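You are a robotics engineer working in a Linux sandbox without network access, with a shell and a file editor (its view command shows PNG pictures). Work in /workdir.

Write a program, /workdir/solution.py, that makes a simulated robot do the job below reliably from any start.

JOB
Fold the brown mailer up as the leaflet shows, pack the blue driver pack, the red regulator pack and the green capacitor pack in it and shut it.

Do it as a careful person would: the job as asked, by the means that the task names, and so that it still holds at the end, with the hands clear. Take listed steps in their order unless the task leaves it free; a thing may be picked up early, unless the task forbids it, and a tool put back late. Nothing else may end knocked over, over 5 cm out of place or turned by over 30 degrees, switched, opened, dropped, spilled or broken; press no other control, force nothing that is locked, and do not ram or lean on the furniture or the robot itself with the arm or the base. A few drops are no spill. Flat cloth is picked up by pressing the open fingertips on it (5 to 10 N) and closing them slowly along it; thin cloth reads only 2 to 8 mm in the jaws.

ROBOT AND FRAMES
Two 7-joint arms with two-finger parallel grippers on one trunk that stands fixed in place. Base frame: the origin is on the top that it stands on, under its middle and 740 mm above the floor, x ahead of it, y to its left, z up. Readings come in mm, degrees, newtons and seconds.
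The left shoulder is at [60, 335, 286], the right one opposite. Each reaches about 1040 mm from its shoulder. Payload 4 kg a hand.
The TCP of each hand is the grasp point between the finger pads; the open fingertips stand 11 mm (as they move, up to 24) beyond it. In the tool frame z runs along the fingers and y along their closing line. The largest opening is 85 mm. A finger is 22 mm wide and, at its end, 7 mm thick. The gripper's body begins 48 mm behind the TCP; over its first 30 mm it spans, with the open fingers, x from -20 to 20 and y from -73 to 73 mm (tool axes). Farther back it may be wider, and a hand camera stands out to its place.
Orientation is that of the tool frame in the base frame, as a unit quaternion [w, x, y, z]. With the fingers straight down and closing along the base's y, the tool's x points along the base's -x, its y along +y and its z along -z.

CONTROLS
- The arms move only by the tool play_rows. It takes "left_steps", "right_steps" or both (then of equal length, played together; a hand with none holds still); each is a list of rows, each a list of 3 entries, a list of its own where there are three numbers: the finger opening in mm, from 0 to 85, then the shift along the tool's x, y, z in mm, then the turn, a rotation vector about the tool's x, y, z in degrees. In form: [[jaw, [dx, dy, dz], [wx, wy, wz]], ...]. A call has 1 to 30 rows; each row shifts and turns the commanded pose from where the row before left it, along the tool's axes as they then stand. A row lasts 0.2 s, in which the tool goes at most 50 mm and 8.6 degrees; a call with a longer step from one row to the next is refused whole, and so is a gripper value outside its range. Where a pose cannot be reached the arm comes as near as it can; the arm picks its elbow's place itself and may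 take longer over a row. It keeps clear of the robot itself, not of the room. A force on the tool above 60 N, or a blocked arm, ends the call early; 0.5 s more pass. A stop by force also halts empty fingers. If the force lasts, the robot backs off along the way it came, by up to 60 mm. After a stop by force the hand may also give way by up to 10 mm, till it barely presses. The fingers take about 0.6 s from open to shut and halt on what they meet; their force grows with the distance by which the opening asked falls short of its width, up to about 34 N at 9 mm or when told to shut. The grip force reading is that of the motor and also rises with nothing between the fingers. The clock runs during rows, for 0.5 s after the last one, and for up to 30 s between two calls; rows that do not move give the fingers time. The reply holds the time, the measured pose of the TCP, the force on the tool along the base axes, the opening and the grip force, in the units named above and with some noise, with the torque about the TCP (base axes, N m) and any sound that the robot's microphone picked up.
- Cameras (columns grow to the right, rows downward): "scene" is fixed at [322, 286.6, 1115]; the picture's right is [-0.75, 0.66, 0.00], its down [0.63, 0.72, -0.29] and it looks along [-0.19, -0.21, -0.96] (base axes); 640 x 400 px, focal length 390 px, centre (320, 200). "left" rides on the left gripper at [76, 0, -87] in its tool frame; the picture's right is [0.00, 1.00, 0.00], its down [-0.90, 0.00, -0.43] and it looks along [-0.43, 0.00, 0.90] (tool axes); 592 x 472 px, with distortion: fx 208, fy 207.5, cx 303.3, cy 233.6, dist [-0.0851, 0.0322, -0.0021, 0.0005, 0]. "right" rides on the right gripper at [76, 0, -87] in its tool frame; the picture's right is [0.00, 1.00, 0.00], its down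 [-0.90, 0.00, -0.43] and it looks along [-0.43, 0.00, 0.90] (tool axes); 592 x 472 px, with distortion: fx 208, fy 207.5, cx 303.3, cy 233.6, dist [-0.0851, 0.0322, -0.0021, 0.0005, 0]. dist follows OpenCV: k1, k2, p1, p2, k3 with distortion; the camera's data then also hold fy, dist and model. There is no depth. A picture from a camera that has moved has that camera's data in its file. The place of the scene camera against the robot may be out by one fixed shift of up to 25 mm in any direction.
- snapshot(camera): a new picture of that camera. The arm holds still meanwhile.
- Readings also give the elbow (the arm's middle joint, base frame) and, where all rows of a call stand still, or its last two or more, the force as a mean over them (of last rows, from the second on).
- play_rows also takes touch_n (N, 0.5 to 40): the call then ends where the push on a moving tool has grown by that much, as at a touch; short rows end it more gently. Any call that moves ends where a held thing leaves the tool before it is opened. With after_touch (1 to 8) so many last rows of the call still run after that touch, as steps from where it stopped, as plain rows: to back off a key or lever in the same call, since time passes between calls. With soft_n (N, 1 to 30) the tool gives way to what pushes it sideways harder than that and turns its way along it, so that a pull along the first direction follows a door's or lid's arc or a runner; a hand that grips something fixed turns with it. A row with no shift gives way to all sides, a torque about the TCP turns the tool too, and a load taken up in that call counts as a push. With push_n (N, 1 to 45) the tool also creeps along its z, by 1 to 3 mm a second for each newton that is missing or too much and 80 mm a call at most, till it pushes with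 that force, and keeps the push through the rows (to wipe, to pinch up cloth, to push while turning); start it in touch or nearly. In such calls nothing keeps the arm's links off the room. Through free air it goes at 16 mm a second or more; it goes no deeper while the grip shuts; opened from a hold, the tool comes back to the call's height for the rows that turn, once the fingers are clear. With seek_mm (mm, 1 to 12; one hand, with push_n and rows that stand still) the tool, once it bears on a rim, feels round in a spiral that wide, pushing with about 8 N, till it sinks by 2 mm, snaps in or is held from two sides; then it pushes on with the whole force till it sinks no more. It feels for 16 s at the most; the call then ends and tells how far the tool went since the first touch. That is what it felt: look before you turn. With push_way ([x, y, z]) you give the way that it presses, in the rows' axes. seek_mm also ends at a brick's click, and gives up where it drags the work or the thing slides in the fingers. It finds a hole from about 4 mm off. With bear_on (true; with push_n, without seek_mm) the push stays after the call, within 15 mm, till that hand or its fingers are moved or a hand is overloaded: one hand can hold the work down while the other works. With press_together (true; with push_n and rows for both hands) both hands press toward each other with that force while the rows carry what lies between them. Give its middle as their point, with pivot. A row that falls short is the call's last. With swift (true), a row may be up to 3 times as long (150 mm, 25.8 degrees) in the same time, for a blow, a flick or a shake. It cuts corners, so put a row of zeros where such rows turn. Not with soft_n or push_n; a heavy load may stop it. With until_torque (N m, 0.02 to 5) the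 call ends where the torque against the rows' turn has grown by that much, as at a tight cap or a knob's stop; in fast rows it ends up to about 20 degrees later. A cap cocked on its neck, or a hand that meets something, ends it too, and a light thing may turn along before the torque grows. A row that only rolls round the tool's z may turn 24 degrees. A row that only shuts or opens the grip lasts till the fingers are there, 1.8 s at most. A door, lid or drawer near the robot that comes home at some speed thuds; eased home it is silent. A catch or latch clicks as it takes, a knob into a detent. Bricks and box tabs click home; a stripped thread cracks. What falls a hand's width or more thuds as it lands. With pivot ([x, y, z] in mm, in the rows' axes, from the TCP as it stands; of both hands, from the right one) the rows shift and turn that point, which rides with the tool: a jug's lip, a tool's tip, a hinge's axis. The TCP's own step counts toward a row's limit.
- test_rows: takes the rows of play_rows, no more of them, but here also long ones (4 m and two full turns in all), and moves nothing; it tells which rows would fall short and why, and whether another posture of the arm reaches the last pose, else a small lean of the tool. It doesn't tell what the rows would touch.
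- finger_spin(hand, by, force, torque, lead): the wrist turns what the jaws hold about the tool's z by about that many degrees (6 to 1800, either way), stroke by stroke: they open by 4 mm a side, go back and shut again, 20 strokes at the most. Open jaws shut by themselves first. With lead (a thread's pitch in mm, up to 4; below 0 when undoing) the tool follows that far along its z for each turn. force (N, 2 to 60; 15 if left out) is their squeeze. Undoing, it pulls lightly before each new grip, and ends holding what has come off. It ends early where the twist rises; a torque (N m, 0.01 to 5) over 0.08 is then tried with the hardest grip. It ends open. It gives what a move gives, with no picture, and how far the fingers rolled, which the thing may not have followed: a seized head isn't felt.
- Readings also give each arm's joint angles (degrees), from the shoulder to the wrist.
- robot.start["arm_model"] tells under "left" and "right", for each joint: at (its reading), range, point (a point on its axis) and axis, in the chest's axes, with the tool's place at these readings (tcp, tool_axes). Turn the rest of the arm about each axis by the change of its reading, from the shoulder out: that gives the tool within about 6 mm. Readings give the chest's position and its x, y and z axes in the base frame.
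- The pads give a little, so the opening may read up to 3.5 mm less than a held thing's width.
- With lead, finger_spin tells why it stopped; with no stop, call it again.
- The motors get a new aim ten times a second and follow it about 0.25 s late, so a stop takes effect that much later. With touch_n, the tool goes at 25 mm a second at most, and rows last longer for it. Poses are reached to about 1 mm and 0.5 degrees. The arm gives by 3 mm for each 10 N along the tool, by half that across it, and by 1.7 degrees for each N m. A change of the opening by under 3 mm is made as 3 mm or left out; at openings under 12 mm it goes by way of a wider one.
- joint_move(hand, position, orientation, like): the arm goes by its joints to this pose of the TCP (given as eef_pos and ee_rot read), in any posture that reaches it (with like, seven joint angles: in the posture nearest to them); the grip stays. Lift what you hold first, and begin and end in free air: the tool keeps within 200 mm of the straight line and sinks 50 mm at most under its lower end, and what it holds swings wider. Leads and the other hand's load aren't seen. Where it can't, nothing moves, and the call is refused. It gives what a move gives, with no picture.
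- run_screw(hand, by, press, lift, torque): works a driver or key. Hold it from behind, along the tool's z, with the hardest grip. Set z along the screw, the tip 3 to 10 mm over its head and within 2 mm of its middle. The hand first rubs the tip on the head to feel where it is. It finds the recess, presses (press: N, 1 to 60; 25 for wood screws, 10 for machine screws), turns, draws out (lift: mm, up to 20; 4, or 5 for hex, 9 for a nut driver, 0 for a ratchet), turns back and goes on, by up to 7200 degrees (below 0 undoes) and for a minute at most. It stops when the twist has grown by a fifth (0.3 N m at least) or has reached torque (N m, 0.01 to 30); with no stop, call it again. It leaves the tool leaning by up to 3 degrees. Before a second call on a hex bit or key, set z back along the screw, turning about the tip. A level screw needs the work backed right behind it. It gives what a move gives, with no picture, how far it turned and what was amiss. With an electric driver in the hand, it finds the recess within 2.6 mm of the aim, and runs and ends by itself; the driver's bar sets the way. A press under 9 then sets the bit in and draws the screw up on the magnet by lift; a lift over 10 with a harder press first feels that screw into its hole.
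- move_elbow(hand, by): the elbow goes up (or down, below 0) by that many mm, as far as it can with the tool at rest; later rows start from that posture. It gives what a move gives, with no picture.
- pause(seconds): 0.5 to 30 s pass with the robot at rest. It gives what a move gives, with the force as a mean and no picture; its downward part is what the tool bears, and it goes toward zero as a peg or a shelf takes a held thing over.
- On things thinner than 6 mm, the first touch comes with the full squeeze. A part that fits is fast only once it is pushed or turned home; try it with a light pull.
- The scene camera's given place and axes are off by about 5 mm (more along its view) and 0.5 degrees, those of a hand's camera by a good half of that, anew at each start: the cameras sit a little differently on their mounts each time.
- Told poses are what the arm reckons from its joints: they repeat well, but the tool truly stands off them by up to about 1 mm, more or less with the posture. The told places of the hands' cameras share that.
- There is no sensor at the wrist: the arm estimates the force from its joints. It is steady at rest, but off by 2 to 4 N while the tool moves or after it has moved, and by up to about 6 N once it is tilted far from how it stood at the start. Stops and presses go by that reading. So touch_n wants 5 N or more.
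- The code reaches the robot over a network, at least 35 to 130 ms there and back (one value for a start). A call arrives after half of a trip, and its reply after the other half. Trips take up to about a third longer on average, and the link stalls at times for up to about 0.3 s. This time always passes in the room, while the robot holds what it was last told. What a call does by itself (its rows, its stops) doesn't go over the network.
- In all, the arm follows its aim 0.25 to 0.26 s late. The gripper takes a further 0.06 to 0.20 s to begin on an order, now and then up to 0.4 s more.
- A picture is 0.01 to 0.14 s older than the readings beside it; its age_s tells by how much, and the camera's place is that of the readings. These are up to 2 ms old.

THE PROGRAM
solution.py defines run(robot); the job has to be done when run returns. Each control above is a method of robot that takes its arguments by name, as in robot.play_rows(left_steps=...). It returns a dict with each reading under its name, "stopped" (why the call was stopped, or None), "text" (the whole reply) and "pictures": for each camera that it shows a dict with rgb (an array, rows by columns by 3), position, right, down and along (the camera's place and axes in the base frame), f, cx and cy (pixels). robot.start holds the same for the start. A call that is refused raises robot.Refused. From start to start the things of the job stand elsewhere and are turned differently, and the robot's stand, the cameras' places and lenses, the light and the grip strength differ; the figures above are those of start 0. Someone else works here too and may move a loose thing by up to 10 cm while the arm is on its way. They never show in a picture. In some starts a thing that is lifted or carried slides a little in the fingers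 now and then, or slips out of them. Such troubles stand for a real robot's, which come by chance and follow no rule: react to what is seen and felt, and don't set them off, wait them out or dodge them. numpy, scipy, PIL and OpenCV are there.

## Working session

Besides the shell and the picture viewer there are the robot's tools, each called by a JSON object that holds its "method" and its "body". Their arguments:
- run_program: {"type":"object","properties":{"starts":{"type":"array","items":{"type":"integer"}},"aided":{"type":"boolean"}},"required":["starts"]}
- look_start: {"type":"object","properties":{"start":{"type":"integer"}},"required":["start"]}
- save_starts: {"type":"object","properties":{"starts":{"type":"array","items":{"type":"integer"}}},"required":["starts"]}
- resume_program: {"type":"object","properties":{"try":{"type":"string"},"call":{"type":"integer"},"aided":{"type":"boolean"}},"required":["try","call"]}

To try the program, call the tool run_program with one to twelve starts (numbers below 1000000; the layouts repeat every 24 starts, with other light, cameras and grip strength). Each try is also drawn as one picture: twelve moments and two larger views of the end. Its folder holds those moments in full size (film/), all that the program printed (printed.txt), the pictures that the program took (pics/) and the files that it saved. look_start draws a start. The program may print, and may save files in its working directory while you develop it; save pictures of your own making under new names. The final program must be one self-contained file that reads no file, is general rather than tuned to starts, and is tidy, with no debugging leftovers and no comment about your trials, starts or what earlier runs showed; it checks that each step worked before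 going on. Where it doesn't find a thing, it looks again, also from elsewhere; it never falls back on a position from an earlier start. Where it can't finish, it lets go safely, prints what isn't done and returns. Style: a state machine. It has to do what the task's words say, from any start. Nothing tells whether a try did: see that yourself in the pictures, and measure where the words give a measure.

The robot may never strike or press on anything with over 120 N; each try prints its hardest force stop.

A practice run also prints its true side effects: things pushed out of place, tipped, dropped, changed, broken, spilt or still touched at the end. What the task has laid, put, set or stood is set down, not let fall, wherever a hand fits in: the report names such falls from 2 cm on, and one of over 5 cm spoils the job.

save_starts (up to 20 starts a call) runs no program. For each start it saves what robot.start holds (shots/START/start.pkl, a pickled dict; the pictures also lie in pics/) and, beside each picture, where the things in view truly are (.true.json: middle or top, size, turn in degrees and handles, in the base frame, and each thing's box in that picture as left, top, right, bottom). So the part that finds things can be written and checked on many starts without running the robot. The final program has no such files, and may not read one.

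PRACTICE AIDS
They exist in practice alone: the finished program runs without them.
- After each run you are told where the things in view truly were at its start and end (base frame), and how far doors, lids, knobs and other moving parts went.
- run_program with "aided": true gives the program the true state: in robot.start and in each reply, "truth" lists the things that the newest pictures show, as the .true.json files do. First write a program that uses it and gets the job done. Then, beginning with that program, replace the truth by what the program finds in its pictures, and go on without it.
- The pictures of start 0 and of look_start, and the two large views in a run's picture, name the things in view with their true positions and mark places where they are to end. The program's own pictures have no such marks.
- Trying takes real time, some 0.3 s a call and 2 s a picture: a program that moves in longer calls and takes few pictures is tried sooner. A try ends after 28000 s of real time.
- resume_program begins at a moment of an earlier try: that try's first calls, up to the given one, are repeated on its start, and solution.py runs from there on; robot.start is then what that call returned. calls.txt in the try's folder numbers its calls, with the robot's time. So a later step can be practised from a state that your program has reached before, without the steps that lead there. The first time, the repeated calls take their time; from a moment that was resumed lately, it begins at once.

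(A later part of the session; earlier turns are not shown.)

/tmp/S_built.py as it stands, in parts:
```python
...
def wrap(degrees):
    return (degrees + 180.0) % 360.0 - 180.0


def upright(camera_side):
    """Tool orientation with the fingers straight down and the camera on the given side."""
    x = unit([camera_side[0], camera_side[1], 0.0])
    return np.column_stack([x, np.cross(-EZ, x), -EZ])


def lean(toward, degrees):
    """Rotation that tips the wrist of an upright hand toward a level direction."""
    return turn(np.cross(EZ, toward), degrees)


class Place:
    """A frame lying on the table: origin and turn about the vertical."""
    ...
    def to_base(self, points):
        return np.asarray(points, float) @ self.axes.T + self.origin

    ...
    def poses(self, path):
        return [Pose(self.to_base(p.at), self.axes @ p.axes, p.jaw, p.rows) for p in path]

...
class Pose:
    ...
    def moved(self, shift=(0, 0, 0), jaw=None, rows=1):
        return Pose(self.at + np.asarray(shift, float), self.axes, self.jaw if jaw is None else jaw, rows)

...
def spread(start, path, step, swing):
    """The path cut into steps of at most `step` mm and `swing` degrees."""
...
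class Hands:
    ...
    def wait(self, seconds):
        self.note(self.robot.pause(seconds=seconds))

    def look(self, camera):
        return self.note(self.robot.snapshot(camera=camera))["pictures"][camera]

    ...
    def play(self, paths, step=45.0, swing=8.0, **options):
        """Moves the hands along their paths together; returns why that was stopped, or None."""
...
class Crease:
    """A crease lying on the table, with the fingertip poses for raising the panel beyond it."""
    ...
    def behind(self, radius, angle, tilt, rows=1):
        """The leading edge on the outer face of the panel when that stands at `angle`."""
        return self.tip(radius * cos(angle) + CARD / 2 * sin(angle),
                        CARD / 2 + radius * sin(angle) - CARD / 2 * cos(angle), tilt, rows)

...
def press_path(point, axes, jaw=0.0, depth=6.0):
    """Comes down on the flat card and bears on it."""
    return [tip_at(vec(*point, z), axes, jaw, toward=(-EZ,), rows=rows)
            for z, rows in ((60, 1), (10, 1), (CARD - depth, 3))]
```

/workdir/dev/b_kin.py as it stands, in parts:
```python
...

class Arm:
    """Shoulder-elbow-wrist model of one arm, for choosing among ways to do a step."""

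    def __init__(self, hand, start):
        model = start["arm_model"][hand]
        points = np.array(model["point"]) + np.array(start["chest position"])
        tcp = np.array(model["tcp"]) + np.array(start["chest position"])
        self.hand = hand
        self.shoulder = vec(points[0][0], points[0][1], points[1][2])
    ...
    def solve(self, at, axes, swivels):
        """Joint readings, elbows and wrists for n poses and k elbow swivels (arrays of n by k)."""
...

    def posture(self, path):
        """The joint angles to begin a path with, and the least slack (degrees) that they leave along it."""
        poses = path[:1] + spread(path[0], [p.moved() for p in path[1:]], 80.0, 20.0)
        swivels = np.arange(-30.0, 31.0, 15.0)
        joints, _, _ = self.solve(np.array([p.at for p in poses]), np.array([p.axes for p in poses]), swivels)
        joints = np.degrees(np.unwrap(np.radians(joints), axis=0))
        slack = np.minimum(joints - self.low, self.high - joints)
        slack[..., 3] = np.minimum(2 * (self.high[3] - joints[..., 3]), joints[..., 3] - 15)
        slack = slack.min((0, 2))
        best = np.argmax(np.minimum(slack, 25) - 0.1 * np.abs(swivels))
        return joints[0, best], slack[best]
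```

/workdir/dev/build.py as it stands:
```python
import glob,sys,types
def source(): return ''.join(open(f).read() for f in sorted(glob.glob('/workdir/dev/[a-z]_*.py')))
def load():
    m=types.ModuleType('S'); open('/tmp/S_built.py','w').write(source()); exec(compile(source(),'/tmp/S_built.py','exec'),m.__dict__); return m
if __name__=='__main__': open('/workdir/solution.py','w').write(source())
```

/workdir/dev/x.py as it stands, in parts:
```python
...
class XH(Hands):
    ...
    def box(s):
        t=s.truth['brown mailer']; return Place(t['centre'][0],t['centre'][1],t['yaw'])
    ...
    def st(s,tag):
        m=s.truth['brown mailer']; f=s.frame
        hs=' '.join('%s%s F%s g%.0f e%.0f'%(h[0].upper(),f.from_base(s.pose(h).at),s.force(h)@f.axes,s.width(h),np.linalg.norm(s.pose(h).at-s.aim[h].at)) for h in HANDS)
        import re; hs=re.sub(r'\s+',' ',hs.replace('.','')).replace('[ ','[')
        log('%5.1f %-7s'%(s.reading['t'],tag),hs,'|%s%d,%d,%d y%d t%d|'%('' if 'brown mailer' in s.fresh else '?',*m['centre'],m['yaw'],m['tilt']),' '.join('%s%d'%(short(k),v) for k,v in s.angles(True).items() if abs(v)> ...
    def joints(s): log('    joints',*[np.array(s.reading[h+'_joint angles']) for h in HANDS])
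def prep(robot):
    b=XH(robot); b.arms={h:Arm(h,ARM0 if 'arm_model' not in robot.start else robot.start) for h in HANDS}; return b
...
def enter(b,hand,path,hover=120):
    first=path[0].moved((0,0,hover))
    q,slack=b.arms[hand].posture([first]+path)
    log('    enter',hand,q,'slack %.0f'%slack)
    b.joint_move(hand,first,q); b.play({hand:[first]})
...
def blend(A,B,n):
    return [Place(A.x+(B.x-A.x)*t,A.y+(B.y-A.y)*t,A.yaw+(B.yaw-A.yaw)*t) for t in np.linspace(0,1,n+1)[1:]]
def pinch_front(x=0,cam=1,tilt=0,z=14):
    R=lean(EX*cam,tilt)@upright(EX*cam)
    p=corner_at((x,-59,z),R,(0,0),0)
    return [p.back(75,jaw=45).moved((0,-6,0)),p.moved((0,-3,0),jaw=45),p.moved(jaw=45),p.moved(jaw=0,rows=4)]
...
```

View /workdir/runs/016_start17/film.png

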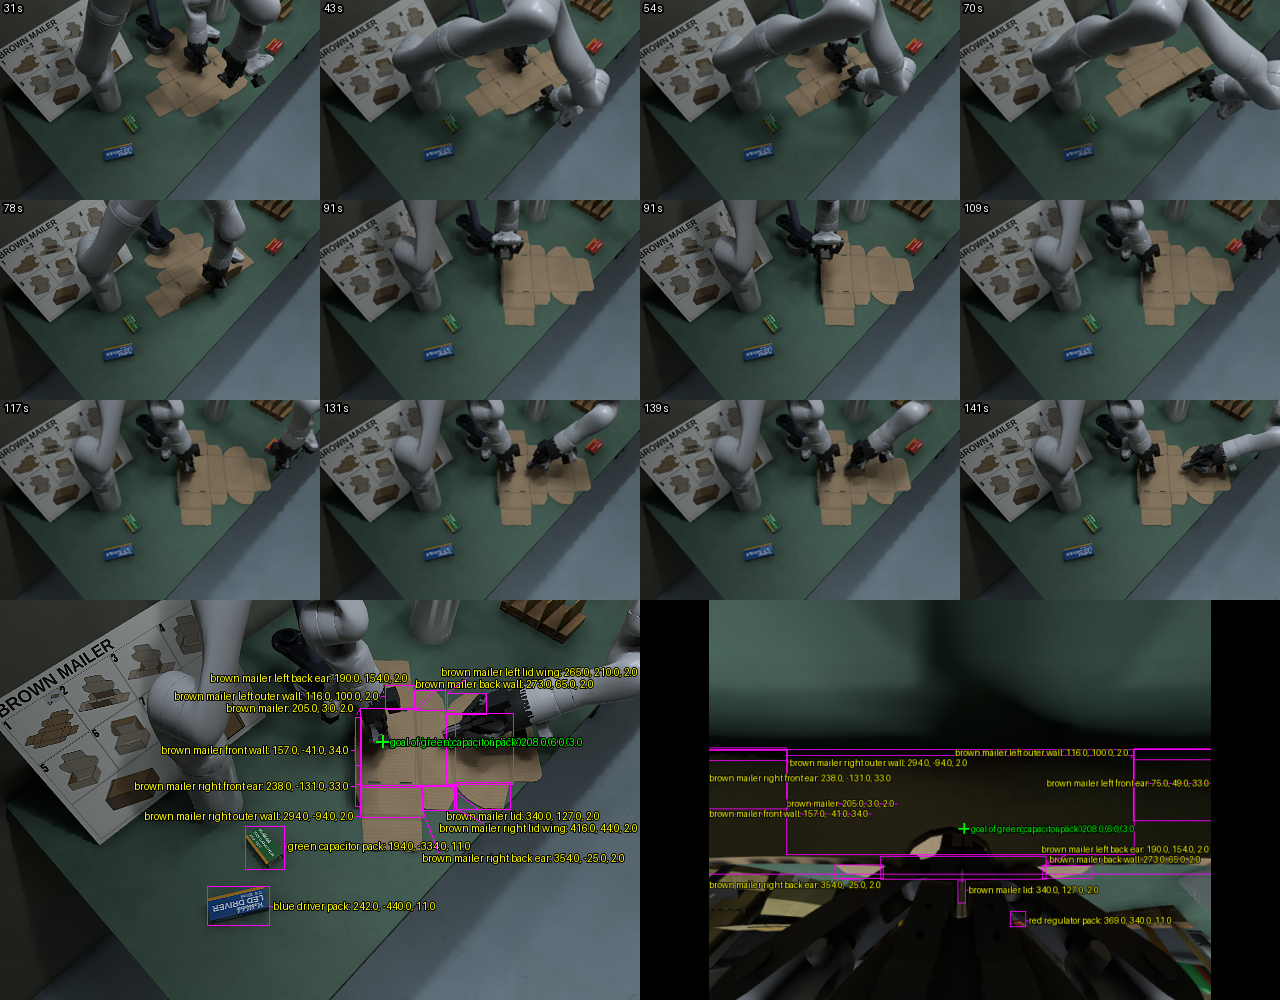

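```bash
cd /workdir; sed -n 20,42p runs/016_start17/calls.txt | tr '\n' ';'
```

```text
20 55.7 s snapshot;21 57.1 s play_rows;22 59.9 s play_rows;23 60.7 s play_rows;24 69.5 s joint_move;25 73.4 s joint_move;26 74.7 s play_rows;27 77.7 s play_rows;28 77.8 s snapshot;29 84.4 s play_rows;30 88.6 s play_rows;31 90.8 s play_rows;32 90.9 s snapshot;33 101.9 s joint_move;34 103.2 s play_rows;35 105.3 s play_rows;36 109.5 s joint_move;37 110.3 s play_rows;38 110.4 s snapshot;39 110.5 s snapshot;40 112.6 s play_rows;41 114.5 s play_rows;42 117.1 s pause;
```

```bash
cd /workdir; cat > solution.py <<'E'
import sys; sys.path.insert(0,'/workdir/dev')
from x import *
def run(robot):
    b=prep(robot); b.look('left'); b.look('scene'); B=b.frame=Place(214,12,-48)
    for h in HANDS: b.aim[h]=b.aim[h].moved(jaw=0)
    f=Crease((0,241),(0,1)); c=Crease((0,59),(0,1))
    P=lambda *a:b.play({'left':B.poses(list(a))})
    P(f.tip(72,8,0),f.tip(72,-1,0,2),f.tip(54,-1,0,3)); b.st('catch')
    for a in(3,6,9,12,16,20,28,36,45):
        P(f.behind(54,a,0)); b.st('a%d'%a); b.joints()
E

```

```text
(no output)
```

{"method": "resume_program", "body": {"try": "016_start17", "call": 37, "aided": true}}

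```text
start 17: the program ran to its end; ended at 120 s after 12 calls; force stops 0; side effects: spares box is still touched; spares box flap is still touched; picture: runs/017_start17/film.png
truly, at the start (base frame, mm): brown mailer middle [248.0, -1.0, 2.0], turned 77.0 degrees; blue driver pack middle [242.0, -440.0, 11.0], turned -122.0 degrees; brown mailer inside top [244.0, 0.0, 3.0], turned 77.0 degrees; red regulator pack middle [369.0, 340.0, 11.0], turned -89.0 degrees; green capacitor pack middle [194.0, -334.0, 11.0], turned -9.0 degrees; brown mailer right front ear middle [365.0, 96.0, 2.0], turned to -0.0 degrees (shut 90.0, open 0.0); brown mailer left front ear middle [309.0, -140.0, 2.0], turned to -0.0 degrees (shut 90.0, open 0.0); brown mailer left inner wall middle [201.0, -201.0, 2.0], turned to 0.0 degrees (shut 90.0, open 0.0); brown mailer left wall top middle [209.0, -165.0, 2.0], turned to 0.0 degrees (shut 90.0, open 0.0); brown mailer front wall middle [338.0, -22.0, 2.0], turned to 0.0 degrees (shut 90.0, open 0.0); brown mailer left outer wall middle [218.0, -130.0, 2.0], turned to -0.0 degrees (shut 90.0, open 0.0); brown mailer right wall top middle [287.0, 163.0, 2.0], turned to 0.0 degrees (shut 90.0, open 0.0); brown mailer right outer wall middle [278.0, 127.0, 2.0], turned to -0.0 degrees (shut 90.0, open 0.0); brown mailer right inner wall middle [295.0, 199.0, 2.0], turned to 0.0 degrees (shut 90.0, open 0.0); brown mailer left back ear middle [131.0, -98.0, 2.0], turned to 0.0 degrees (shut 90.0, open 0.0)
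truly, at the end (base frame, mm): brown mailer middle [213.0, 10.0, 2.0], turned -48.0 degrees; blue driver pack middle [242.0, -440.0, 11.0], turned -122.0 degrees; brown mailer inside top [216.0, 13.0, 3.0], turned -48.0 degrees; red regulator pack middle [369.0, 340.0, 11.0], turned -89.0 degrees; green capacitor pack middle [194.0, -334.0, 11.0], turned -9.0 degrees; brown mailer front wall middle [164.0, -33.0, 34.0], turned to 79.9 degrees (shut 90.0, open 0.0); brown mailer tuck flap middle [410.0, 187.0, 26.0], turned to 29.6 degrees (shut 90.0, open 0.0); brown mailer back wall middle [282.0, 72.0, 2.0], turned to -0.0 degrees (shut 90.0, open 0.0); brown mailer left front ear middle [83.0, 57.0, 33.0], turned to -1.1 degrees (shut 90.0, open 0.0); brown mailer right front ear middle [245.0, -123.0, 33.0], turned to -1.1 degrees (shut 90.0, open 0.0); brown mailer lid middle [349.0, 133.0, 5.0], turned to 3.9 degrees (shut 90.0, open 0.0); brown mailer left outer wall middle [125.0, 109.0, 2.0], turned to 0.6 degrees (shut 90.0, open 0.0); brown mailer right outer wall middle [301.0, -88.0, 2.0], turned to 0.1 degrees (shut 90.0, open 0.0); brown mailer left back ear middle [200.0, 162.0, 2.0], turned to 0.1 degrees (shut 90.0, open 0.0); brown mailer right back ear middle [362.0, -19.0, 2.0], turned to 0.3 degrees (shut 90.0, open 0.0); brown mailer left wall top middle [100.0, 136.0, 2.0], turned to -0.0 degrees (shut 90.0, open 0.0)
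truly, parts that move: brown mailer right front ear turns from 90 (shut) to 0 (open) degrees: -0 at the start, -1.1 to -0 on the way, -1.1 at the end; brown mailer left front ear turns from 90 (shut) to 0 (open) degrees: -0 at the start, -1.1 to -0 on the way, -1.1 at the end; brown mailer left inner wall turns from 90 (shut) to 0 (open) degrees: 0 at the start, 0 to 0 on the way, 0 at the end; brown mailer left wall top turns from 90 (shut) to 0 (open) degrees: 0 at the start, 0 to 0 on the way, -0 at the end; brown mailer front wall turns from 90 (shut) to 0 (open) degrees: 0 at the start, 0 to 89.9 on the way, 79.9 at the end; brown mailer left outer wall turns from 90 (shut) to 0 (open) degrees: -0 at the start, -0 to 0.6 on the way, 0.6 at the end; brown mailer right wall top turns from 90 (shut) to 0 (open) degrees: 0 at the start, 0 to 0 on the way, -0 at the end; brown mailer right outer wall turns from 90 (shut) to 0 (open) degrees: -0 at the start, -0 to 0.3 on the way, 0.1 at the end
```

```bash
cd /workdir; cat $(ls -d runs/*|tail -1)/log.txt
```

```text
112.6 catch   L[-0 313 24] F[-3 8 2] g0 e7 R[-1 -24 29] F[2 -3 26] g0 e0 |214,12,2 y-48 t0| F80 fe--1 fe+-1
113.4 a3      L[-0 313 27] F[-3 10 -1] g0 e7 R[-1 -24 29] F[2 -3 27] g0 e0 |214,12,2 y-48 t0| F80 L0 fe--1 fe+-1
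    joints [ 17.  38.   2. 116.  -1.  26. -58.] [105.  39.  39. 142.  45. -17. 100.]
114.2 a6      L[-0 313 30] F[-4 9 0] g0 e7 R[-1 -24 29] F[2 -3 26] g0 e0 |214,12,2 y-48 t0| F80 L1 fe--1 fe+-1
    joints [ 18.  37.   2. 116.  -1.  26. -58.] [105.  39.  39. 142.  45. -17. 100.]
115.0 a9      L[-1 312 33] F[-3 11 -0] g0 e7 R[-1 -24 29] F[2 -3 26] g0 e0 |214,12,2 y-48 t0| F80 B0 L1 fe--1 fe+-1
    joints [ 18.  37.   2. 116.  -1.  26. -58.] [105.  39.  39. 142.  45. -17. 100.]
115.8 a12     L[-0 312 36] F[-3 11 -1] g0 e7 R[-1 -24 29] F[2 -3 26] g0 e0 |214,12,2 y-48 t0| F80 B1 L2 fe--1 fe+-1
    joints [ 18.  37.   2. 116.  -1.  27. -58.] [105.  39.  39. 142.  45. -17.  99.]
116.7 a16     L[-0 312 39] F[-2 12 -0] g0 e8 R[-1 -24 29] F[2 -3 26] g0 e0 |214,12,2 y-48 t0| F80 B1 L3 fe--1 fe+-1
    joints [ 18.  36.   2. 116.  -1.  28. -58.] [105.  39.  39. 142.  45. -17.  99.]
117.5 a20     L[-0 311 44] F[-2 12 0] g0 e8 R[-1 -24 29] F[1 -3 26] g0 e0 |214,12,2 y-48 t0| F80 B1 L4 T1 fe--1 fe+-1
    joints [ 18.  36.   2. 116.  -1.  28. -58.] [105.  39.  39. 142.  45. -17.  99.]
118.3 a28     L[1 310 51] F[-2 16 0] g0 e9 R[-1 -24 29] F[2 -5 28] g0 e1 |214,11,2 y-48 t0| F80 B1 L5 T2 fe--1 fe+-1
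    joints [ 19.  34.   2. 116.  -0.  29. -58.] [105.  39.  39. 142.  45. -17.  99.]
119.1 a36     L[1 307 59] F[-2 18 2] g0 e11 R[-1 -25 28] F[2 -5 27] g0 e1 |213,11,2 y-48 t0| F80 L8 T8 fe--1 fe+-1
    joints [ 19.  33.   3. 116.  -0.  30. -59.] [105.  39.  39. 142.  45. -17.  99.]
119.9 a45     L[1 302 66] F[-0 16 5] g0 e12 R[-1 -25 28] F[2 -6 28] g0 e2 |213,10,2 y-48 t0| F79 L6 T21 fe--1 fe+-1
    joints [ 20.  32.   3. 116.  -0.  31. -60.] [105.  39.  38. 142.  45. -17.  99.]
```

```bash
cd /workdir
cat > solution.py <<'E'
import sys; sys.path.insert(0,'/workdir/dev')
from x import *
def run(robot):
    b=prep(robot); b.look('scene'); A=Place(215,10,-48)
    for h in HANDS: b.aim[h]=b.aim[h].moved(jaw=0)
    g=pinch_front(0,1)
    B=Place(255,10,-75)
    b.play({'right':[P.poses(g[-1:])[0] for P in blend(A,B,4)]}); b.frame=B; b.st('dragged'); b.joints()
    b.play({'right':B.poses([g[-1].moved(jaw=45,rows=3),g[0]])}); b.look('scene'); b.st('free')
    B=b.frame=b.box()
    hold=B.poses(press_path((0,-15),lean(-EY,20)@upright(-EY),depth=6))
    enter(b,'right',hold,hover=70); b.play({'right':hold}); b.st('hold'); b.joints()
    c=Crease((0,59),(0,1))
    P=lambda *a:b.play({'left':B.poses(list(a))})
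    enter(b,'left',B.poses([c.tip(275,30,45),c.behind(205,60,58),c.behind(52,138,30)]),hover=60); b.look('left'); b.look('scene')
    P(c.tip(275,-25,45),c.tip(222,-25,45)); b.st('under')
    for a in((220,15,45),(218,30,45),(214,45,50),(205,60,58),(150,63,58),(100,65,57),(55,70,55),(52,85,50),(52,100,45),(52,115,40),(52,128,35),(52,138,30)):
        P(c.behind(*a)); b.st('%d/%d'%a[:2])
    b.wait(7); b.st('held'); b.joints()
    P(*[c.behind(*a) for a in((52,115,40),(52,100,45),(52,85,50),(55,60,55))]); b.look('scene'); b.st('back')
E

```

```text
(no output)
```

{"method": "resume_program", "body": {"try": "016_start17", "call": 30, "aided": true}}

```text
start 17: the program crashed; ended at 109 s after 8 calls; force stops 0; side effects: spares box is still touched; picture: runs/018_start17/film.png
truly, at the start (base frame, mm): brown mailer middle [248.0, -1.0, 2.0], turned 77.0 degrees; blue driver pack middle [242.0, -440.0, 11.0], turned -122.0 degrees; brown mailer inside top [244.0, 0.0, 3.0], turned 77.0 degrees; red regulator pack middle [369.0, 340.0, 11.0], turned -89.0 degrees; green capacitor pack middle [194.0, -334.0, 11.0], turned -9.0 degrees; brown mailer right front ear middle [365.0, 96.0, 2.0], turned to -0.0 degrees (shut 90.0, open 0.0); brown mailer left front ear middle [309.0, -140.0, 2.0], turned to -0.0 degrees (shut 90.0, open 0.0); brown mailer left inner wall middle [201.0, -201.0, 2.0], turned to 0.0 degrees (shut 90.0, open 0.0); brown mailer left wall top middle [209.0, -165.0, 2.0], turned to 0.0 degrees (shut 90.0, open 0.0); brown mailer front wall middle [338.0, -22.0, 2.0], turned to 0.0 degrees (shut 90.0, open 0.0); brown mailer left outer wall middle [218.0, -130.0, 2.0], turned to -0.0 degrees (shut 90.0, open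 0.0); brown mailer right wall top middle [287.0, 163.0, 2.0], turned to 0.0 degrees (shut 90.0, open 0.0); brown mailer right outer wall middle [278.0, 127.0, 2.0], turned to -0.0 degrees (shut 90.0, open 0.0); brown mailer right inner wall middle [295.0, 199.0, 2.0], turned to 0.0 degrees (shut 90.0, open 0.0); brown mailer left back ear middle [131.0, -98.0, 2.0], turned to 0.0 degrees (shut 90.0, open 0.0)
truly, at the end (base frame, mm): brown mailer middle [255.0, 12.0, 2.0], turned -75.0 degrees; blue driver pack middle [242.0, -440.0, 11.0], turned -122.0 degrees; brown mailer inside top [259.0, 13.0, 3.0], turned -75.0 degrees; red regulator pack middle [369.0, 340.0, 11.0], turned -89.0 degrees; green capacitor pack middle [194.0, -334.0, 11.0], turned -9.0 degrees; brown mailer front wall middle [192.0, -5.0, 34.0], turned to 80.1 degrees (shut 90.0, open 0.0); brown mailer back wall middle [344.0, 36.0, 2.0], turned to 0.0 degrees (shut 90.0, open 0.0); brown mailer left front ear middle [161.0, 112.0, 33.0], turned to -1.1 degrees (shut 90.0, open 0.0); brown mailer right front ear middle [223.0, -122.0, 33.0], turned to -1.1 degrees (shut 90.0, open 0.0); brown mailer left outer wall middle [221.0, 140.0, 2.0], turned to 0.1 degrees (shut 90.0, open 0.0); brown mailer right outer wall middle [289.0, -115.0, 2.0], turned to 0.4 degrees (shut 90.0, open 0.0); brown mailer left back ear middle [311.0, 153.0, 2.0], turned to 0.1 degrees (shut 90.0, open 0.0); brown mailer right back ear middle [374.0, -81.0, 2.0], turned to 0.4 degrees (shut 90.0, open 0.0); brown mailer left wall top middle [211.0, 175.0, 2.0], turned to 0.0 degrees (shut 90.0, open 0.0); brown mailer right wall top middle [299.0, -151.0, 2.0], turned to -0.0 degrees (shut 90.0, open 0.0);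 brown mailer left inner wall middle [202.0, 210.0, 2.0], turned to 0.0 degrees (shut 90.0, open 0.0)
truly, parts that move: brown mailer right front ear turns from 90 (shut) to 0 (open) degrees: -0 at the start, -1.1 to -0 on the way, -1.1 at the end; brown mailer left front ear turns from 90 (shut) to 0 (open) degrees: -0 at the start, -1.1 to -0 on the way, -1.1 at the end; brown mailer left inner wall turns from 90 (shut) to 0 (open) degrees: 0 at the start, 0 to 0 on the way, 0 at the end; brown mailer left wall top turns from 90 (shut) to 0 (open) degrees: 0 at the start, 0 to 0 on the way, 0 at the end; brown mailer front wall turns from 90 (shut) to 0 (open) degrees: 0 at the start, 0 to 90 on the way, 80.1 at the end; brown mailer left outer wall turns from 90 (shut) to 0 (open) degrees: -0 at the start, -0 to 0.1 on the way, 0.1 at the end; brown mailer right wall top turns from 90 (shut) to 0 (open) degrees: 0 at the start, 0 to 0 on the way, -0 at the end; brown mailer right outer wall turns from 90 (shut) to 0 (open) degrees: -0 at the start, -0 to 0.4 on the way, 0.4 at the end
Traceback (most recent call last):
  File "solution.py", line 15, in run
    enter(b,'left',B.poses([c.tip(275,30,45),c.behind(205,60,58),c.behind(52,138,30)]),hover=60); b.look('left'); b.look('scene')
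    ~~~~~^^^^^^^^^^^^^^^^^^^^^^^^^^^^^^^^^^^^^^^^^^^^^^^^^^^^^^^^^^^^^^^^^^^^^^^^^^^^^^^^^^^^^^^
  File "/workdir/dev/x.py", line 43, in enter
    b.joint_move(hand,first,q); b.play({hand:[first]})
    ~~~~~~~~~~~~^^^^^^^^^^^^^^
  File "/tmp/S_built.py", line 327, in joint_move
    self.note(self.robot.joint_move(hand=hand, position=pose.at.tolist(), orientation=[w, x, y, z], **options))
              ~~~~~~~~~~~~~~~~~~~~~^^^^^^^^^^^^^^^^^^^^^^^^^^^^^^^^^^^^^^^^^^^^^^^^^^^^^^^^^^^^^^^^^^^^^^^^^^^
Refused: it found no way there; nothing moved
```

```bash
cd /workdir; cat $(ls -d runs/*|tail -1)/log.txt
```

```text
 92.6 dragged L[-331 270 300] F[-1 -1 -0] g0 e0 R[-0 -59 38] F[-0 0 1] g3 e0 |255,12,2 y-75 t0| F90 fe--1 fe+-1
    joints [-10.  10.   1.  96.   0.  73.  11.] [ 95.  38.  40. 125. -47.  33. -95.]
 94.6 free    L[-331 270 300] F[-1 -1 -0] g0 e0 R[0 -64 113] F[-1 -0 0] g45 e1 |255,12,2 y-75 t0| F80 fe--1 fe+-1
    enter right [ 77.  16.  -0. 124.  33.  34.  91.] slack 27
108.8 hold    L[-330 269 300] F[-1 -1 -0] g0 e0 R[-0 -24 29] F[2 -0 14] g0 e5 |255,12,2 y-75 t0| F80 fe--1 fe+-1
    joints [-10.  10.   1.  96.   0.  73.  11.] [ 94.  37.  22. 132.  54.   5.  66.]
    enter left [ 13.  88. -63. -37.  38. 131. -38.] slack -52
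```

```bash
cd /workdir; python3 - <<'E'
s=open('dev/b_kin.py').read()
s=s[:s.index('    def posture(')]
s+='''    def follow(self, at, axes):
        """For m paths of n poses each: the least slack to the joints' limits (degrees) with the best
        elbow swivel, and the joint angles, elbows and wrists along the way."""
        m, n = at.shape[:2]
        joints, elbow, wrist = (a.reshape(m, n, len(SWIVELS), -1)
                                for a in self.solve(at.reshape(-1, 3), axes.reshape(-1, 3, 3), SWIVELS))
        roll = np.unwrap(joints[..., 4], period=180, axis=1)
        roll -= 180 * np.sign(roll[:, :1]) * (np.abs(roll[:, :1]) > 125)
        flips = np.round((roll - joints[..., 4]) / 180)
        joints[..., 4] = roll
        joints[..., 5] *= 1 - 2 * (flips % 2)
        joints[..., 6] = np.unwrap(wrap(joints[..., 6] + 180 * flips), period=360, axis=1)
        slack = np.minimum(joints - self.low, self.high - joints)
        slack[..., 3] = np.minimum(2 * (self.high[3] - joints[..., 3]), joints[..., 3] - 10)
        slack[..., 4] = np.minimum(slack[..., 4], 75 - np.abs(np.diff(roll, axis=1, prepend=roll[:, :1])))
        slack = slack.min((1, 3)) - 0.25 * np.abs(SWIVELS)
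        pick = np.arange(m), slice(None), np.argmax(np.minimum(slack, 25 - 0.1 * np.abs(SWIVELS)), axis=1)
        return slack[pick[0], pick[2]], joints[pick], elbow[pick], wrist[pick]

    def posture(self, path):
        """The joint angles to begin a path with, and the least slack that they leave along it."""
        at, axes = sampled(path)
        slack, joints, _, _ = self.follow(at[None], axes[None])
        return joints[0, 0], slack[0]

    def balls(self, at, axes, elbow, wrist):
        """Centres of the balls (radii in ARM_BALLS) that cover the arm and its hand."""
        upper = [self.shoulder + share * (elbow - self.shoulder) for share in (0.4, 0.6, 0.8, 1.0)]
        fore = [elbow + share * (wrist - elbow) for share in (0.25, 0.5, 0.75, 1.0)]
        return np.stack(upper + fore + [at + axes @ vec(*ball[:3]) for ball in HAND_BALLS], -2)


def sampled(path):
    poses = path[:1] + spread(path[0], [p.moved() for p in path[1:]], 80.0, 20.0)
    return np.array([p.at for p in poses]), np.array([p.axes for p in poses])


def gap(centres, radii, other_centres, other_radii):
    """Least distance between two sets of balls, over the last two axes of each."""
    apart = np.linalg.norm(centres[..., :, None, :] - other_centres[..., None, :, :], axis=-1)
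    return (apart - radii[:, None] - other_radii).min((-1, -2))
'''
s=s.replace('''class Arm:''','''SWIVELS = vec(-30, -15, 0, 15, 30)
HAND_BALLS = [(0, 0, -250, 48), (0, 0, -200, 48), (0, 0, -155, 46), (-12, 0, -105, 46), (65, 0, -160, 42),
              (72, 0, -105, 34), (0, 40, -65, 30), (0, -40, -65, 30), (0, 0, -30, 28), (0, 0, 8, 15)]
ARM_BALLS = vec(*[55] * 4, *[50] * 4, *[ball[3] for ball in HAND_BALLS])


class Arm:''')
open('dev/b_kin.py','w').write(s)
E
cat > /tmp/c1.py <<'E'
import sys; sys.path.insert(0,'/workdir/dev')
from x import *; import clear, time
arms={h:Arm(h,ARM0) for h in HANDS}
def rate(places,hand,path):
    at,axes=sampled(path); R=np.array([p.axes for p in places]); o=np.array([p.origin for p in places])
    at=np.einsum('mij,nj->mni',R,at)+o[:,None]; axes=np.einsum('mij,njk->mnik',R,axes)
    s,q,e,w=arms[hand].follow(at,axes); return s,arms[hand].balls(at,axes,e,w)
MAST=np.array([(0,0,z) for z in range(30,800,50)],float); MR=np.array([50,45]+[22]*14)
if __name__=='__main__':
  c=Crease((0,59),(0,1))
  back=[c.tip(275,30,20),c.tip(275,-25,20),c.tip(222,-25,20)]+[c.behind(*a) for a in((220,15,30),(218,30,40),(214,45,48),(205,60,55),(150,63,55),(100,65,55),(55,70,55),(52,85,50),(52,100,45),(52,115,40),(52,128,35),(52,138,30))]
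  hold=press_path((0,-15),lean(-EY,20)@upright(-EY))
  places=[Place(x,y,a) for x in range(170,331,20) for y in range(-150,151,25) for a in range(-90,-10,10)]
  t=time.time()
  sw,bw=rate(places,'left',back); sh,bh=rate(places,'right',hold)
  g=gap(bw,ARM_BALLS,bh[:,-1:],ARM_BALLS).min(1); gm=gap(bh,ARM_BALLS,MAST,MR).min(1)
  print(time.time()-t)
  for edge in(290,330,380,430,490):
    ok=np.array([p.to_base((0,303,0))[0]>edge+45 and p.x<edge-85 for p in places])
    sc=np.where(ok,np.minimum.reduce([sw,sh,g/1.5,gm]),-99)
    print(edge,[(places[i],int(sw[i]),int(sh[i]),int(g[i]),int(gm[i])) for i in np.argsort(-sc)[:3]])
E
python3 /tmp/c1.py
```

```text
0.5638587474822998
290 [((190.0, 50.0, -50.0 deg), 28, 20, 29, 20), ((190.0, 100.0, -50.0 deg), 21, 38, 29, 17), ((190.0, 125.0, -50.0 deg), 18, 48, 29, 16)]
330 [((230.0, 150.0, -50.0 deg), 21, 58, 29, 45), ((230.0, 100.0, -50.0 deg), 23, 41, 29, 53), ((230.0, 125.0, -50.0 deg), 23, 50, 29, 49)]
380 [((250.0, 100.0, -50.0 deg), 22, 42, 29, 69), ((230.0, 150.0, -50.0 deg), 21, 58, 29, 45), ((270.0, 100.0, -50.0 deg), 19, 43, 29, 84)]
430 [((250.0, 125.0, -50.0 deg), 20, 51, 29, 65), ((250.0, 100.0, -50.0 deg), 22, 42, 29, 69), ((270.0, 100.0, -50.0 deg), 19, 43, 29, 84)]
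490 [((310.0, 25.0, -50.0 deg), 18, 21, 29, 138), ((310.0, 50.0, -50.0 deg), 17, 29, 29, 132), ((330.0, 0.0, -50.0 deg), 17, 17, 29, 164)]
```

```bash
cd /workdir; python3 - <<'E'
s=open('solution.py').read()
s=s.replace("B=Place(255,10,-75)","B=Place(300,15,-50)")
s=s.replace("c.tip(275,30,45),c.behind(205,60,58)","c.tip(275,30,20),c.behind(205,60,55)").replace("c.tip(275,-25,45),c.tip(222,-25,45)","c.tip(275,-25,20),c.tip(222,-25,20)")
s=s.replace("(220,15,45),(218,30,45),(214,45,50),(205,60,58),(150,63,58),(100,65,57)","(220,15,30),(218,30,40),(214,45,48),(205,60,55),(150,63,55),(100,65,55)")
open('solution.py','w').write(s)
E
```

```text
(no output)
```

{"method": "resume_program", "body": {"try": "016_start17", "call": 30, "aided": true}}

```text
start 17: the program ran to its end; ended at 136 s after 27 calls; force stops 0; side effects: spares box is still touched; picture: runs/019_start17/film.png
truly, at the start (base frame, mm): brown mailer middle [248.0, -1.0, 2.0], turned 77.0 degrees; blue driver pack middle [242.0, -440.0, 11.0], turned -122.0 degrees; brown mailer inside top [244.0, 0.0, 3.0], turned 77.0 degrees; red regulator pack middle [369.0, 340.0, 11.0], turned -89.0 degrees; green capacitor pack middle [194.0, -334.0, 11.0], turned -9.0 degrees; brown mailer right front ear middle [365.0, 96.0, 2.0], turned to -0.0 degrees (shut 90.0, open 0.0); brown mailer left front ear middle [309.0, -140.0, 2.0], turned to -0.0 degrees (shut 90.0, open 0.0); brown mailer left inner wall middle [201.0, -201.0, 2.0], turned to 0.0 degrees (shut 90.0, open 0.0); brown mailer left wall top middle [209.0, -165.0, 2.0], turned to 0.0 degrees (shut 90.0, open 0.0); brown mailer front wall middle [338.0, -22.0, 2.0], turned to 0.0 degrees (shut 90.0, open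 0.0); brown mailer left outer wall middle [218.0, -130.0, 2.0], turned to -0.0 degrees (shut 90.0, open 0.0); brown mailer right wall top middle [287.0, 163.0, 2.0], turned to 0.0 degrees (shut 90.0, open 0.0); brown mailer right outer wall middle [278.0, 127.0, 2.0], turned to -0.0 degrees (shut 90.0, open 0.0); brown mailer right inner wall middle [295.0, 199.0, 2.0], turned to 0.0 degrees (shut 90.0, open 0.0); brown mailer left back ear middle [131.0, -98.0, 2.0], turned to 0.0 degrees (shut 90.0, open 0.0)
truly, at the end (base frame, mm): brown mailer middle [235.0, -31.0, 2.0], turned -53.0 degrees; blue driver pack middle [242.0, -440.0, 11.0], turned -122.0 degrees; brown mailer inside top [238.0, -29.0, 3.0], turned -53.0 degrees; red regulator pack middle [369.0, 340.0, 11.0], turned -89.0 degrees; green capacitor pack middle [194.0, -334.0, 11.0], turned -9.0 degrees; brown mailer back wall middle [308.0, 24.0, 10.0], turned to 14.9 degrees (shut 90.0, open 0.0); brown mailer lid middle [344.0, 51.0, 75.0], turned to 61.8 degrees (shut 90.0, open 0.0); brown mailer tuck flap middle [362.0, 65.0, 159.0], turned to -4.0 degrees (shut 90.0, open 0.0); brown mailer front wall middle [182.0, -70.0, 34.0], turned to 78.1 degrees (shut 90.0, open 0.0); brown mailer left lid wing middle [277.0, 141.0, 75.0], turned to 0.1 degrees (shut 90.0, open 0.0); brown mailer right back ear middle [380.0, -74.0, 10.0], turned to 0.4 degrees (shut 90.0, open 0.0); brown mailer left back ear middle [234.0, 120.0, 10.0], turned to 0.0 degrees (shut 90.0, open 0.0); brown mailer right lid wing middle [412.0, -38.0, 75.0], turned to 0.4 degrees (shut 90.0, open 0.0); brown mailer right outer wall middle [314.0, -136.0, 2.0], turned to 0.4 degrees (shut 90.0, open 0.0); brown mailer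 left outer wall middle [156.0, 75.0, 2.0], turned to 0.2 degrees (shut 90.0, open 0.0); brown mailer right front ear middle [255.0, -168.0, 33.0], turned to -1.0 degrees (shut 90.0, open 0.0)
truly, parts that move: brown mailer right front ear turns from 90 (shut) to 0 (open) degrees: -0 at the start, -1.1 to -0 on the way, -1 at the end; brown mailer left front ear turns from 90 (shut) to 0 (open) degrees: -0 at the start, -1.1 to -0 on the way, -1.1 at the end; brown mailer left inner wall turns from 90 (shut) to 0 (open) degrees: 0 at the start, 0 to 0 on the way, 0 at the end; brown mailer left wall top turns from 90 (shut) to 0 (open) degrees: 0 at the start, 0 to 0 on the way, 0 at the end; brown mailer front wall turns from 90 (shut) to 0 (open) degrees: 0 at the start, 0 to 90 on the way, 78.1 at the end; brown mailer left outer wall turns from 90 (shut) to 0 (open) degrees: -0 at the start, -0 to 0.7 on the way, 0.2 at the end; brown mailer right wall top turns from 90 (shut) to 0 (open) degrees: 0 at the start, 0 to 0 on the way, -0 at the end; brown mailer right outer wall turns from 90 (shut) to 0 (open) degrees: -0 at the start, -0 to 0.7 on the way, 0.4 at the end
```

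```bash
cd /workdir; cat $(ls -d runs/*|tail -1)/log.txt; tail -1 $(ls -d runs/*|tail -1)/calls.txt
```

```text
 92.6 dragged L[-212 347 300] F[-1 -1 -0] g0 e0 R[-0 -59 38] F[-0 0 0] g3 e0 |300,17,2 y-50 t0| F90 fe--1 fe+-1
    joints [-10.  10.   1.  96.   0.  73.  11.] [ 81.  37.  33. 123. -40.  31. -68.]
 94.6 free    L[-211 347 300] F[-1 -1 -0] g0 e0 R[1 -65 113] F[-0 -0 0] g45 e1 |299,17,2 y-50 t0| F80 fe--1 fe+-1
    enter right [ 26.  19. -45. 127.  49.  30. 111.] slack 17
108.6 hold    L[-209 346 300] F[-1 -1 -0] g0 e0 R[-0 -23 29] F[2 -3 16] g0 e5 |299,17,2 y-50 t0| F80 fe--1 fe+-1
    joints [-10.  10.   1.  96.   0.  73.  11.] [ 41.  40. -28. 134. 112.  27.  50.]
    enter left [ -8.  51. -19.  71.   0.  74. -47.] slack 21
115.0 under   L[-1 308 -5] F[-1 13 1] g0 e9 R[-1 -24 29] F[1 -4 19] g0 e5 |297,15,2 y-50 t0| F79 T0 fe+-1
116.0 220/15  L[-1 293 72] F[0 2 0] g0 e1 R[-1 -25 28] F[1 -4 18] g0 e5 |294,13,2 y-50 t0| F79 B11 L9 T2 fe+-1
117.1 218/30  L[0 273 121] F[2 1 0] g0 e1 R[-1 -25 28] F[1 -4 18] g0 e5 |294,13,2 y-50 t0| F79 B21 L12 T4 fe+-1
118.1 214/45  L[0 236 160] F[1 3 1] g0 e1 R[-1 -25 28] F[1 -4 17] g0 e5 |294,13,2 y-50 t0| F79 B34 L13 T4 fe+-1
119.2 205/60  L[-0 189 183] F[2 5 3] g0 e0 R[-1 -25 28] F[1 -4 17] g0 e5 |294,14,2 y-50 t0| F79 B50 L11 T3 fe+-1
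120.2 150/63  L[1 155 141] F[2 2 8] g0 e2 R[-1 -25 28] F[1 -4 17] g0 e5 |294,14,2 y-50 t0| F79 B18 L65 T1 fe+-1
121.2 100/65  L[-1 129 97] F[1 2 4] g0 e1 R[-1 -25 28] F[1 -4 17] g0 e5 |295,14,2 y-50 t0| F79 B39 L55 T0 fe+-1
122.2 55/70   L[1 115 62] F[-0 16 14] g0 e11 R[-1 -25 28] F[1 -5 17] g0 e6 |289,10,2 y-51 t0| F79 B28 L104 fe+-1
123.0 52/85   L[1 101 64] F[2 16 12] g0 e11 R[-0 -25 28] F[1 -5 16] g0 e6 |280,3,2 y-51 t0| F79 B28 L102 T-2 o-0 fe+-1
123.8 52/100  L[2 90 67] F[-1 22 16] g0 e15 R[-0 -27 28] F[1 -9 15] g0 e6 |275,-1,2 y-52 t0| F79 B29 L104 T-13 fe+-1
124.6 52/115  L[3 73 64] F[0 17 8] g0 e12 R[-1 -26 29] F[1 -9 16] g0 e6 |257,-15,2 y-52 t0| F78 B20 L105 T-13 fe+-1 o+0
125.5 52/128  L[3 64 61] F[-1 20 11] g0 e15 R[-1 -27 29] F[1 -9 16] g0 e6 |247,-23,2 y-52 t0| F78 B13 L107 T-10 o-0 fe+-1 o+0
126.3 52/138  L[4 54 56] F[1 15 6] g0 e12 R[-1 -27 29] F[0 -9 16] g0 e7 |235,-31,2 y-53 t0| F78 B4 L108 T-6 fe+-1
133.9 held    L[3 53 56] F[1 15 6] g0 e11 R[-1 -27 29] F[0 -9 17] g0 e7 |234,-31,2 y-53 t0| F78 B4 L108 T-6 fe+-1
    joints [  9.  45. -23. 108. -16.  42. -55.] [ 41.  40. -29. 135. 112.  28.  49.]
135.5 back    L[0 114 54] F[-1 0 2] g0 e1 R[-1 -26 29] F[1 -7 18] g0 e6 |235,-31,2 y-53 t0| F78 B14 L61 T-4 fe+-1
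57 135.6 s snapshot
```

```bash
cd /workdir
grep -n "" runs/019_start17/calls.txt | sed -n 30,42p | cut -d: -f2 | tr '\n' ';'
cat > solution.py <<'E'
import sys; sys.path.insert(0,'/workdir/dev')
from x import *
def run(robot):
    b=prep(robot); b.look('scene');b.look('right'); B=b.frame=b.box()
    for h in HANDS: b.aim[h]=b.aim[h].moved(jaw=0)
    c=Crease((0,59),(0,1))
    P=lambda *a:b.play({'left':B.poses(list(a))})
    P(c.tip(265,30,38),c.tip(265,-15,38),c.tip(228,-15,38)); b.st('under')
    for a in((224,5,38),(220,15,38),(218,30,40),(216,45,45),(216,60,45),(216,75,45),(216,90,45),(216,102,45)):
        P(c.behind(*a)); b.st('%d/%d'%a[:2])
    b.wait(2); b.st('held')
    P(c.behind(216,80,50),c.behind(216,60,55),c.behind(200,35,55)); b.st('off')
    P(c.tip(90,48,55)); b.st('low')
    for a in((55,55,55),(55,70,55),(52,85,50),(52,100,45),(52,115,40),(52,128,35),(52,138,30)):
        P(c.behind(*a)); b.st('%d/%d'%a[:2])
    b.wait(7); b.st('held'); b.joints()
    P(*[c.behind(*a) for a in((52,115,40),(52,100,45),(52,85,50),(55,60,55))]); b.look('scene'); b.st('back')
E

```

```text
30 88.6 s play_rows;31 88.8 s snapshot;32 92.6 s play_rows;33 94.6 s play_rows;34 94.7 s snapshot;35 104.9 s joint_move;36 106.3 s play_rows;37 108.6 s play_rows;38 112.3 s joint_move;39 113.1 s play_rows;40 113.3 s snapshot;41 113.4 s snapshot;42 115.0 s play_rows;
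```

{"method": "resume_program", "body": {"try": "019_start17", "call": 39, "aided": true}}

```text
start 17: the program ran to its end; ended at 144 s after 24 calls; force stops 0; side effects: spares box is still touched; picture: runs/020_start17/film.png
truly, at the start (base frame, mm): brown mailer middle [248.0, -1.0, 2.0], turned 77.0 degrees; blue driver pack middle [242.0, -440.0, 11.0], turned -122.0 degrees; brown mailer inside top [244.0, 0.0, 3.0], turned 77.0 degrees; red regulator pack middle [369.0, 340.0, 11.0], turned -89.0 degrees; green capacitor pack middle [194.0, -334.0, 11.0], turned -9.0 degrees; brown mailer right front ear middle [365.0, 96.0, 2.0], turned to -0.0 degrees (shut 90.0, open 0.0); brown mailer left front ear middle [309.0, -140.0, 2.0], turned to -0.0 degrees (shut 90.0, open 0.0); brown mailer left inner wall middle [201.0, -201.0, 2.0], turned to 0.0 degrees (shut 90.0, open 0.0); brown mailer left wall top middle [209.0, -165.0, 2.0], turned to 0.0 degrees (shut 90.0, open 0.0); brown mailer front wall middle [338.0, -22.0, 2.0], turned to 0.0 degrees (shut 90.0, open 0.0); brown mailer left outer wall middle [218.0, -130.0, 2.0], turned to -0.0 degrees (shut 90.0, open 0.0); brown mailer right wall top middle [287.0, 163.0, 2.0], turned to 0.0 degrees (shut 90.0, open 0.0); brown mailer right outer wall middle [278.0, 127.0, 2.0], turned to -0.0 degrees (shut 90.0, open 0.0); brown mailer right inner wall middle [295.0, 199.0, 2.0], turned to 0.0 degrees (shut 90.0, open 0.0); brown mailer left back ear middle [131.0, -98.0, 2.0], turned to 0.0 degrees (shut 90.0, open 0.0)
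truly, at the end (base frame, mm): brown mailer middle [299.0, 17.0, 2.0], turned -50.0 degrees; blue driver pack middle [242.0, -440.0, 11.0], turned -122.0 degrees; brown mailer inside top [302.0, 19.0, 3.0], turned -50.0 degrees; red regulator pack middle [369.0, 340.0, 11.0], turned -89.0 degrees; green capacitor pack middle [194.0, -334.0, 11.0], turned -9.0 degrees; brown mailer front wall middle [250.0, -25.0, 34.0], turned to 80.0 degrees (shut 90.0, open 0.0); brown mailer back wall middle [353.0, 62.0, 33.0], turned to 70.5 degrees (shut 90.0, open 0.0); brown mailer lid middle [385.0, 88.0, 114.0], turned to -12.3 degrees (shut 90.0, open 0.0); brown mailer right lid wing middle [457.0, 3.0, 114.0], turned to 0.4 degrees (shut 90.0, open 0.0); brown mailer left lid wing middle [313.0, 174.0, 114.0], turned to 0.1 degrees (shut 90.0, open 0.0); brown mailer left front ear middle [172.0, 68.0, 33.0], turned to -1.1 degrees (shut 90.0, open 0.0); brown mailer right front ear middle [327.0, -118.0, 33.0], turned to -1.1 degrees (shut 90.0, open 0.0); brown mailer right back ear middle [430.0, -32.0, 32.0], turned to 0.2 degrees (shut 90.0, open 0.0); brown mailer left back ear middle [275.0, 155.0, 32.0], turned to 0.1 degrees (shut 90.0, open 0.0); brown mailer left outer wall middle [215.0, 118.0, 2.0], turned to 0.0 degrees (shut 90.0, open 0.0); brown mailer right outer wall middle [384.0, -84.0, 2.0], turned to 0.0 degrees (shut 90.0, open 0.0)
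truly, parts that move: brown mailer right front ear turns from 90 (shut) to 0 (open) degrees: -0 at the start, -1.1 to -0 on the way, -1.1 at the end; brown mailer left front ear turns from 90 (shut) to 0 (open) degrees: -0 at the start, -1.1 to -0 on the way, -1.1 at the end; brown mailer left inner wall turns from 90 (shut) to 0 (open) degrees: 0 at the start, 0 to 0 on the way, 0 at the end; brown mailer left wall top turns from 90 (shut) to 0 (open) degrees: 0 at the start, 0 to 0 on the way, 0 at the end; brown mailer front wall turns from 90 (shut) to 0 (open) degrees: 0 at the start, 0 to 90 on the way, 80 at the end; brown mailer left outer wall turns from 90 (shut) to 0 (open) degrees: -0 at the start, -0 to 0.1 on the way, 0 at the end; brown mailer right wall top turns from 90 (shut) to 0 (open) degrees: 0 at the start, 0 to 0 on the way, -0 at the end; brown mailer right outer wall turns from 90 (shut) to 0 (open) degrees: -0 at the start, -0 to 0.5 on the way, 0 at the end
```

```bash
cd /workdir; cat $(ls -d runs/*|tail -1)/log.txt; tail -1 $(ls -d runs/*|tail -1)/calls.txt
```

```text
115.0 under   L[-1 311 -3] F[1 2 2] g0 e1 R[-0 -23 29] F[2 -3 15] g0 e0 |299,17,2 y-50 t0| F80 L0 fe--1 fe+-1
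115.8 224/5   L[-1 305 32] F[1 1 0] g0 e1 R[-0 -23 29] F[2 -3 16] g0 e0 |299,17,2 y-50 t0| F80 B5 L5 T1 fe--1 fe+-1
116.6 220/15  L[-0 296 69] F[1 2 0] g0 e0 R[-0 -23 29] F[2 -3 16] g0 e0 |299,17,2 y-50 t0| F80 B11 L9 T3 fe--1 fe+-1
117.7 218/30  L[-0 273 121] F[1 1 1] g0 e1 R[-0 -23 29] F[2 -3 16] g0 e0 |299,17,2 y-50 t0| F80 B22 L12 T3 fe--1 fe+-1
118.7 216/45  L[0 237 163] F[1 1 -0] g0 e0 R[-0 -23 29] F[2 -3 16] g0 e0 |299,17,2 y-50 t0| F80 B35 L13 T4 fe--1 fe+-1
119.7 216/60  L[1 194 198] F[0 2 2] g0 e1 R[-0 -23 29] F[2 -3 15] g0 e0 |299,17,2 y-50 t0| F80 B50 L12 T4 fe--1 fe+-1
120.7 216/75  L[1 141 219] F[1 0 2] g0 e1 R[-0 -23 29] F[2 -3 16] g0 e0 |299,17,2 y-50 t0| F80 B66 L11 T3 fe--1 fe+-1
121.7 216/90  L[1 85 227] F[1 0 4] g0 e2 R[-0 -23 29] F[1 -3 15] g0 e0 |299,17,2 y-50 t0| F80 B82 L10 T3 fe--1 fe+-1
122.7 216/102 L[1 41 223] F[1 2 3] g0 e1 R[-0 -23 29] F[2 -3 16] g0 e0 |299,17,2 y-50 t0| F80 B94 L9 T3 fe--1 fe+-1
125.3 held    L[1 41 223] F[1 1 3] g0 e2 R[-0 -23 29] F[1 -3 16] g0 e0 |299,17,2 y-50 t0| F80 B95 L9 T3 fe--1 fe+-1
127.4 off     L[-1 250 119] F[0 1 4] g0 e1 R[-0 -23 29] F[1 -3 16] g0 e0 |299,17,2 y-50 t0| F80 B44 L0 T1 fe--1 fe+-1
128.6 low     L[-1 175 52] F[4 0 3] g0 e1 R[-0 -23 29] F[1 -2 15] g0 e0 |299,17,2 y-50 t0| F80 B44 L0 T1 fe--1 fe+-1
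129.6 55/55   L[0 118 50] F[3 3 4] g0 e0 R[-0 -23 29] F[1 -2 16] g0 e0 |299,17,2 y-50 t0| F80 B56 fe--1 fe+-1
130.4 55/70   L[0 105 57] F[3 1 3] g0 e1 R[-0 -23 29] F[1 -3 16] g0 e0 |299,17,2 y-50 t0| F80 B70 fe--1 fe+-1
131.2 52/85   L[0 92 61] F[2 2 2] g0 e1 R[-0 -23 29] F[1 -3 15] g0 e0 |299,17,2 y-50 t0| F80 B84 fe--1 fe+-1
132.1 52/100  L[0 77 63] F[1 2 1] g0 e1 R[-0 -23 29] F[1 -3 15] g0 e0 |299,17,2 y-50 t0| F80 B99 fe--1 fe+-1
132.9 52/115  L[0 63 62] F[2 5 3] g0 e2 R[-0 -23 29] F[1 -3 15] g0 e0 |299,17,2 y-50 t0| F80 B113 fe--1 fe+-1
133.7 52/128  L[1 56 59] F[1 9 5] g0 e6 R[-0 -23 29] F[1 -3 15] g0 e0 |299,17,2 y-50 t0| F80 B122 L-11 fe--1 fe+-1
134.5 52/138  L[1 48 57] F[-2 10 9] g0 e7 R[-0 -23 29] F[1 -3 14] g0 e0 |299,17,2 y-50 t0| F80 B130 L-27 fe--1 fe+-1
142.1 held    L[1 48 56] F[-2 10 8] g0 e6 R[-0 -23 29] F[1 -4 15] g0 e0 |299,17,2 y-50 t0| F80 B131 L-28 fe--1 fe+-1
    joints [  8.  45. -24. 108. -16.  42. -55.] [ 41.  40. -29. 134. 112.  28.  49.]
143.7 back    L[0 113 54] F[2 1 3] g0 e1 R[-0 -23 29] F[2 -3 16] g0 e0 |299,17,2 y-50 t0| F80 B70 L-12 fe--1 fe+-1
63 143.8 s snapshot
```

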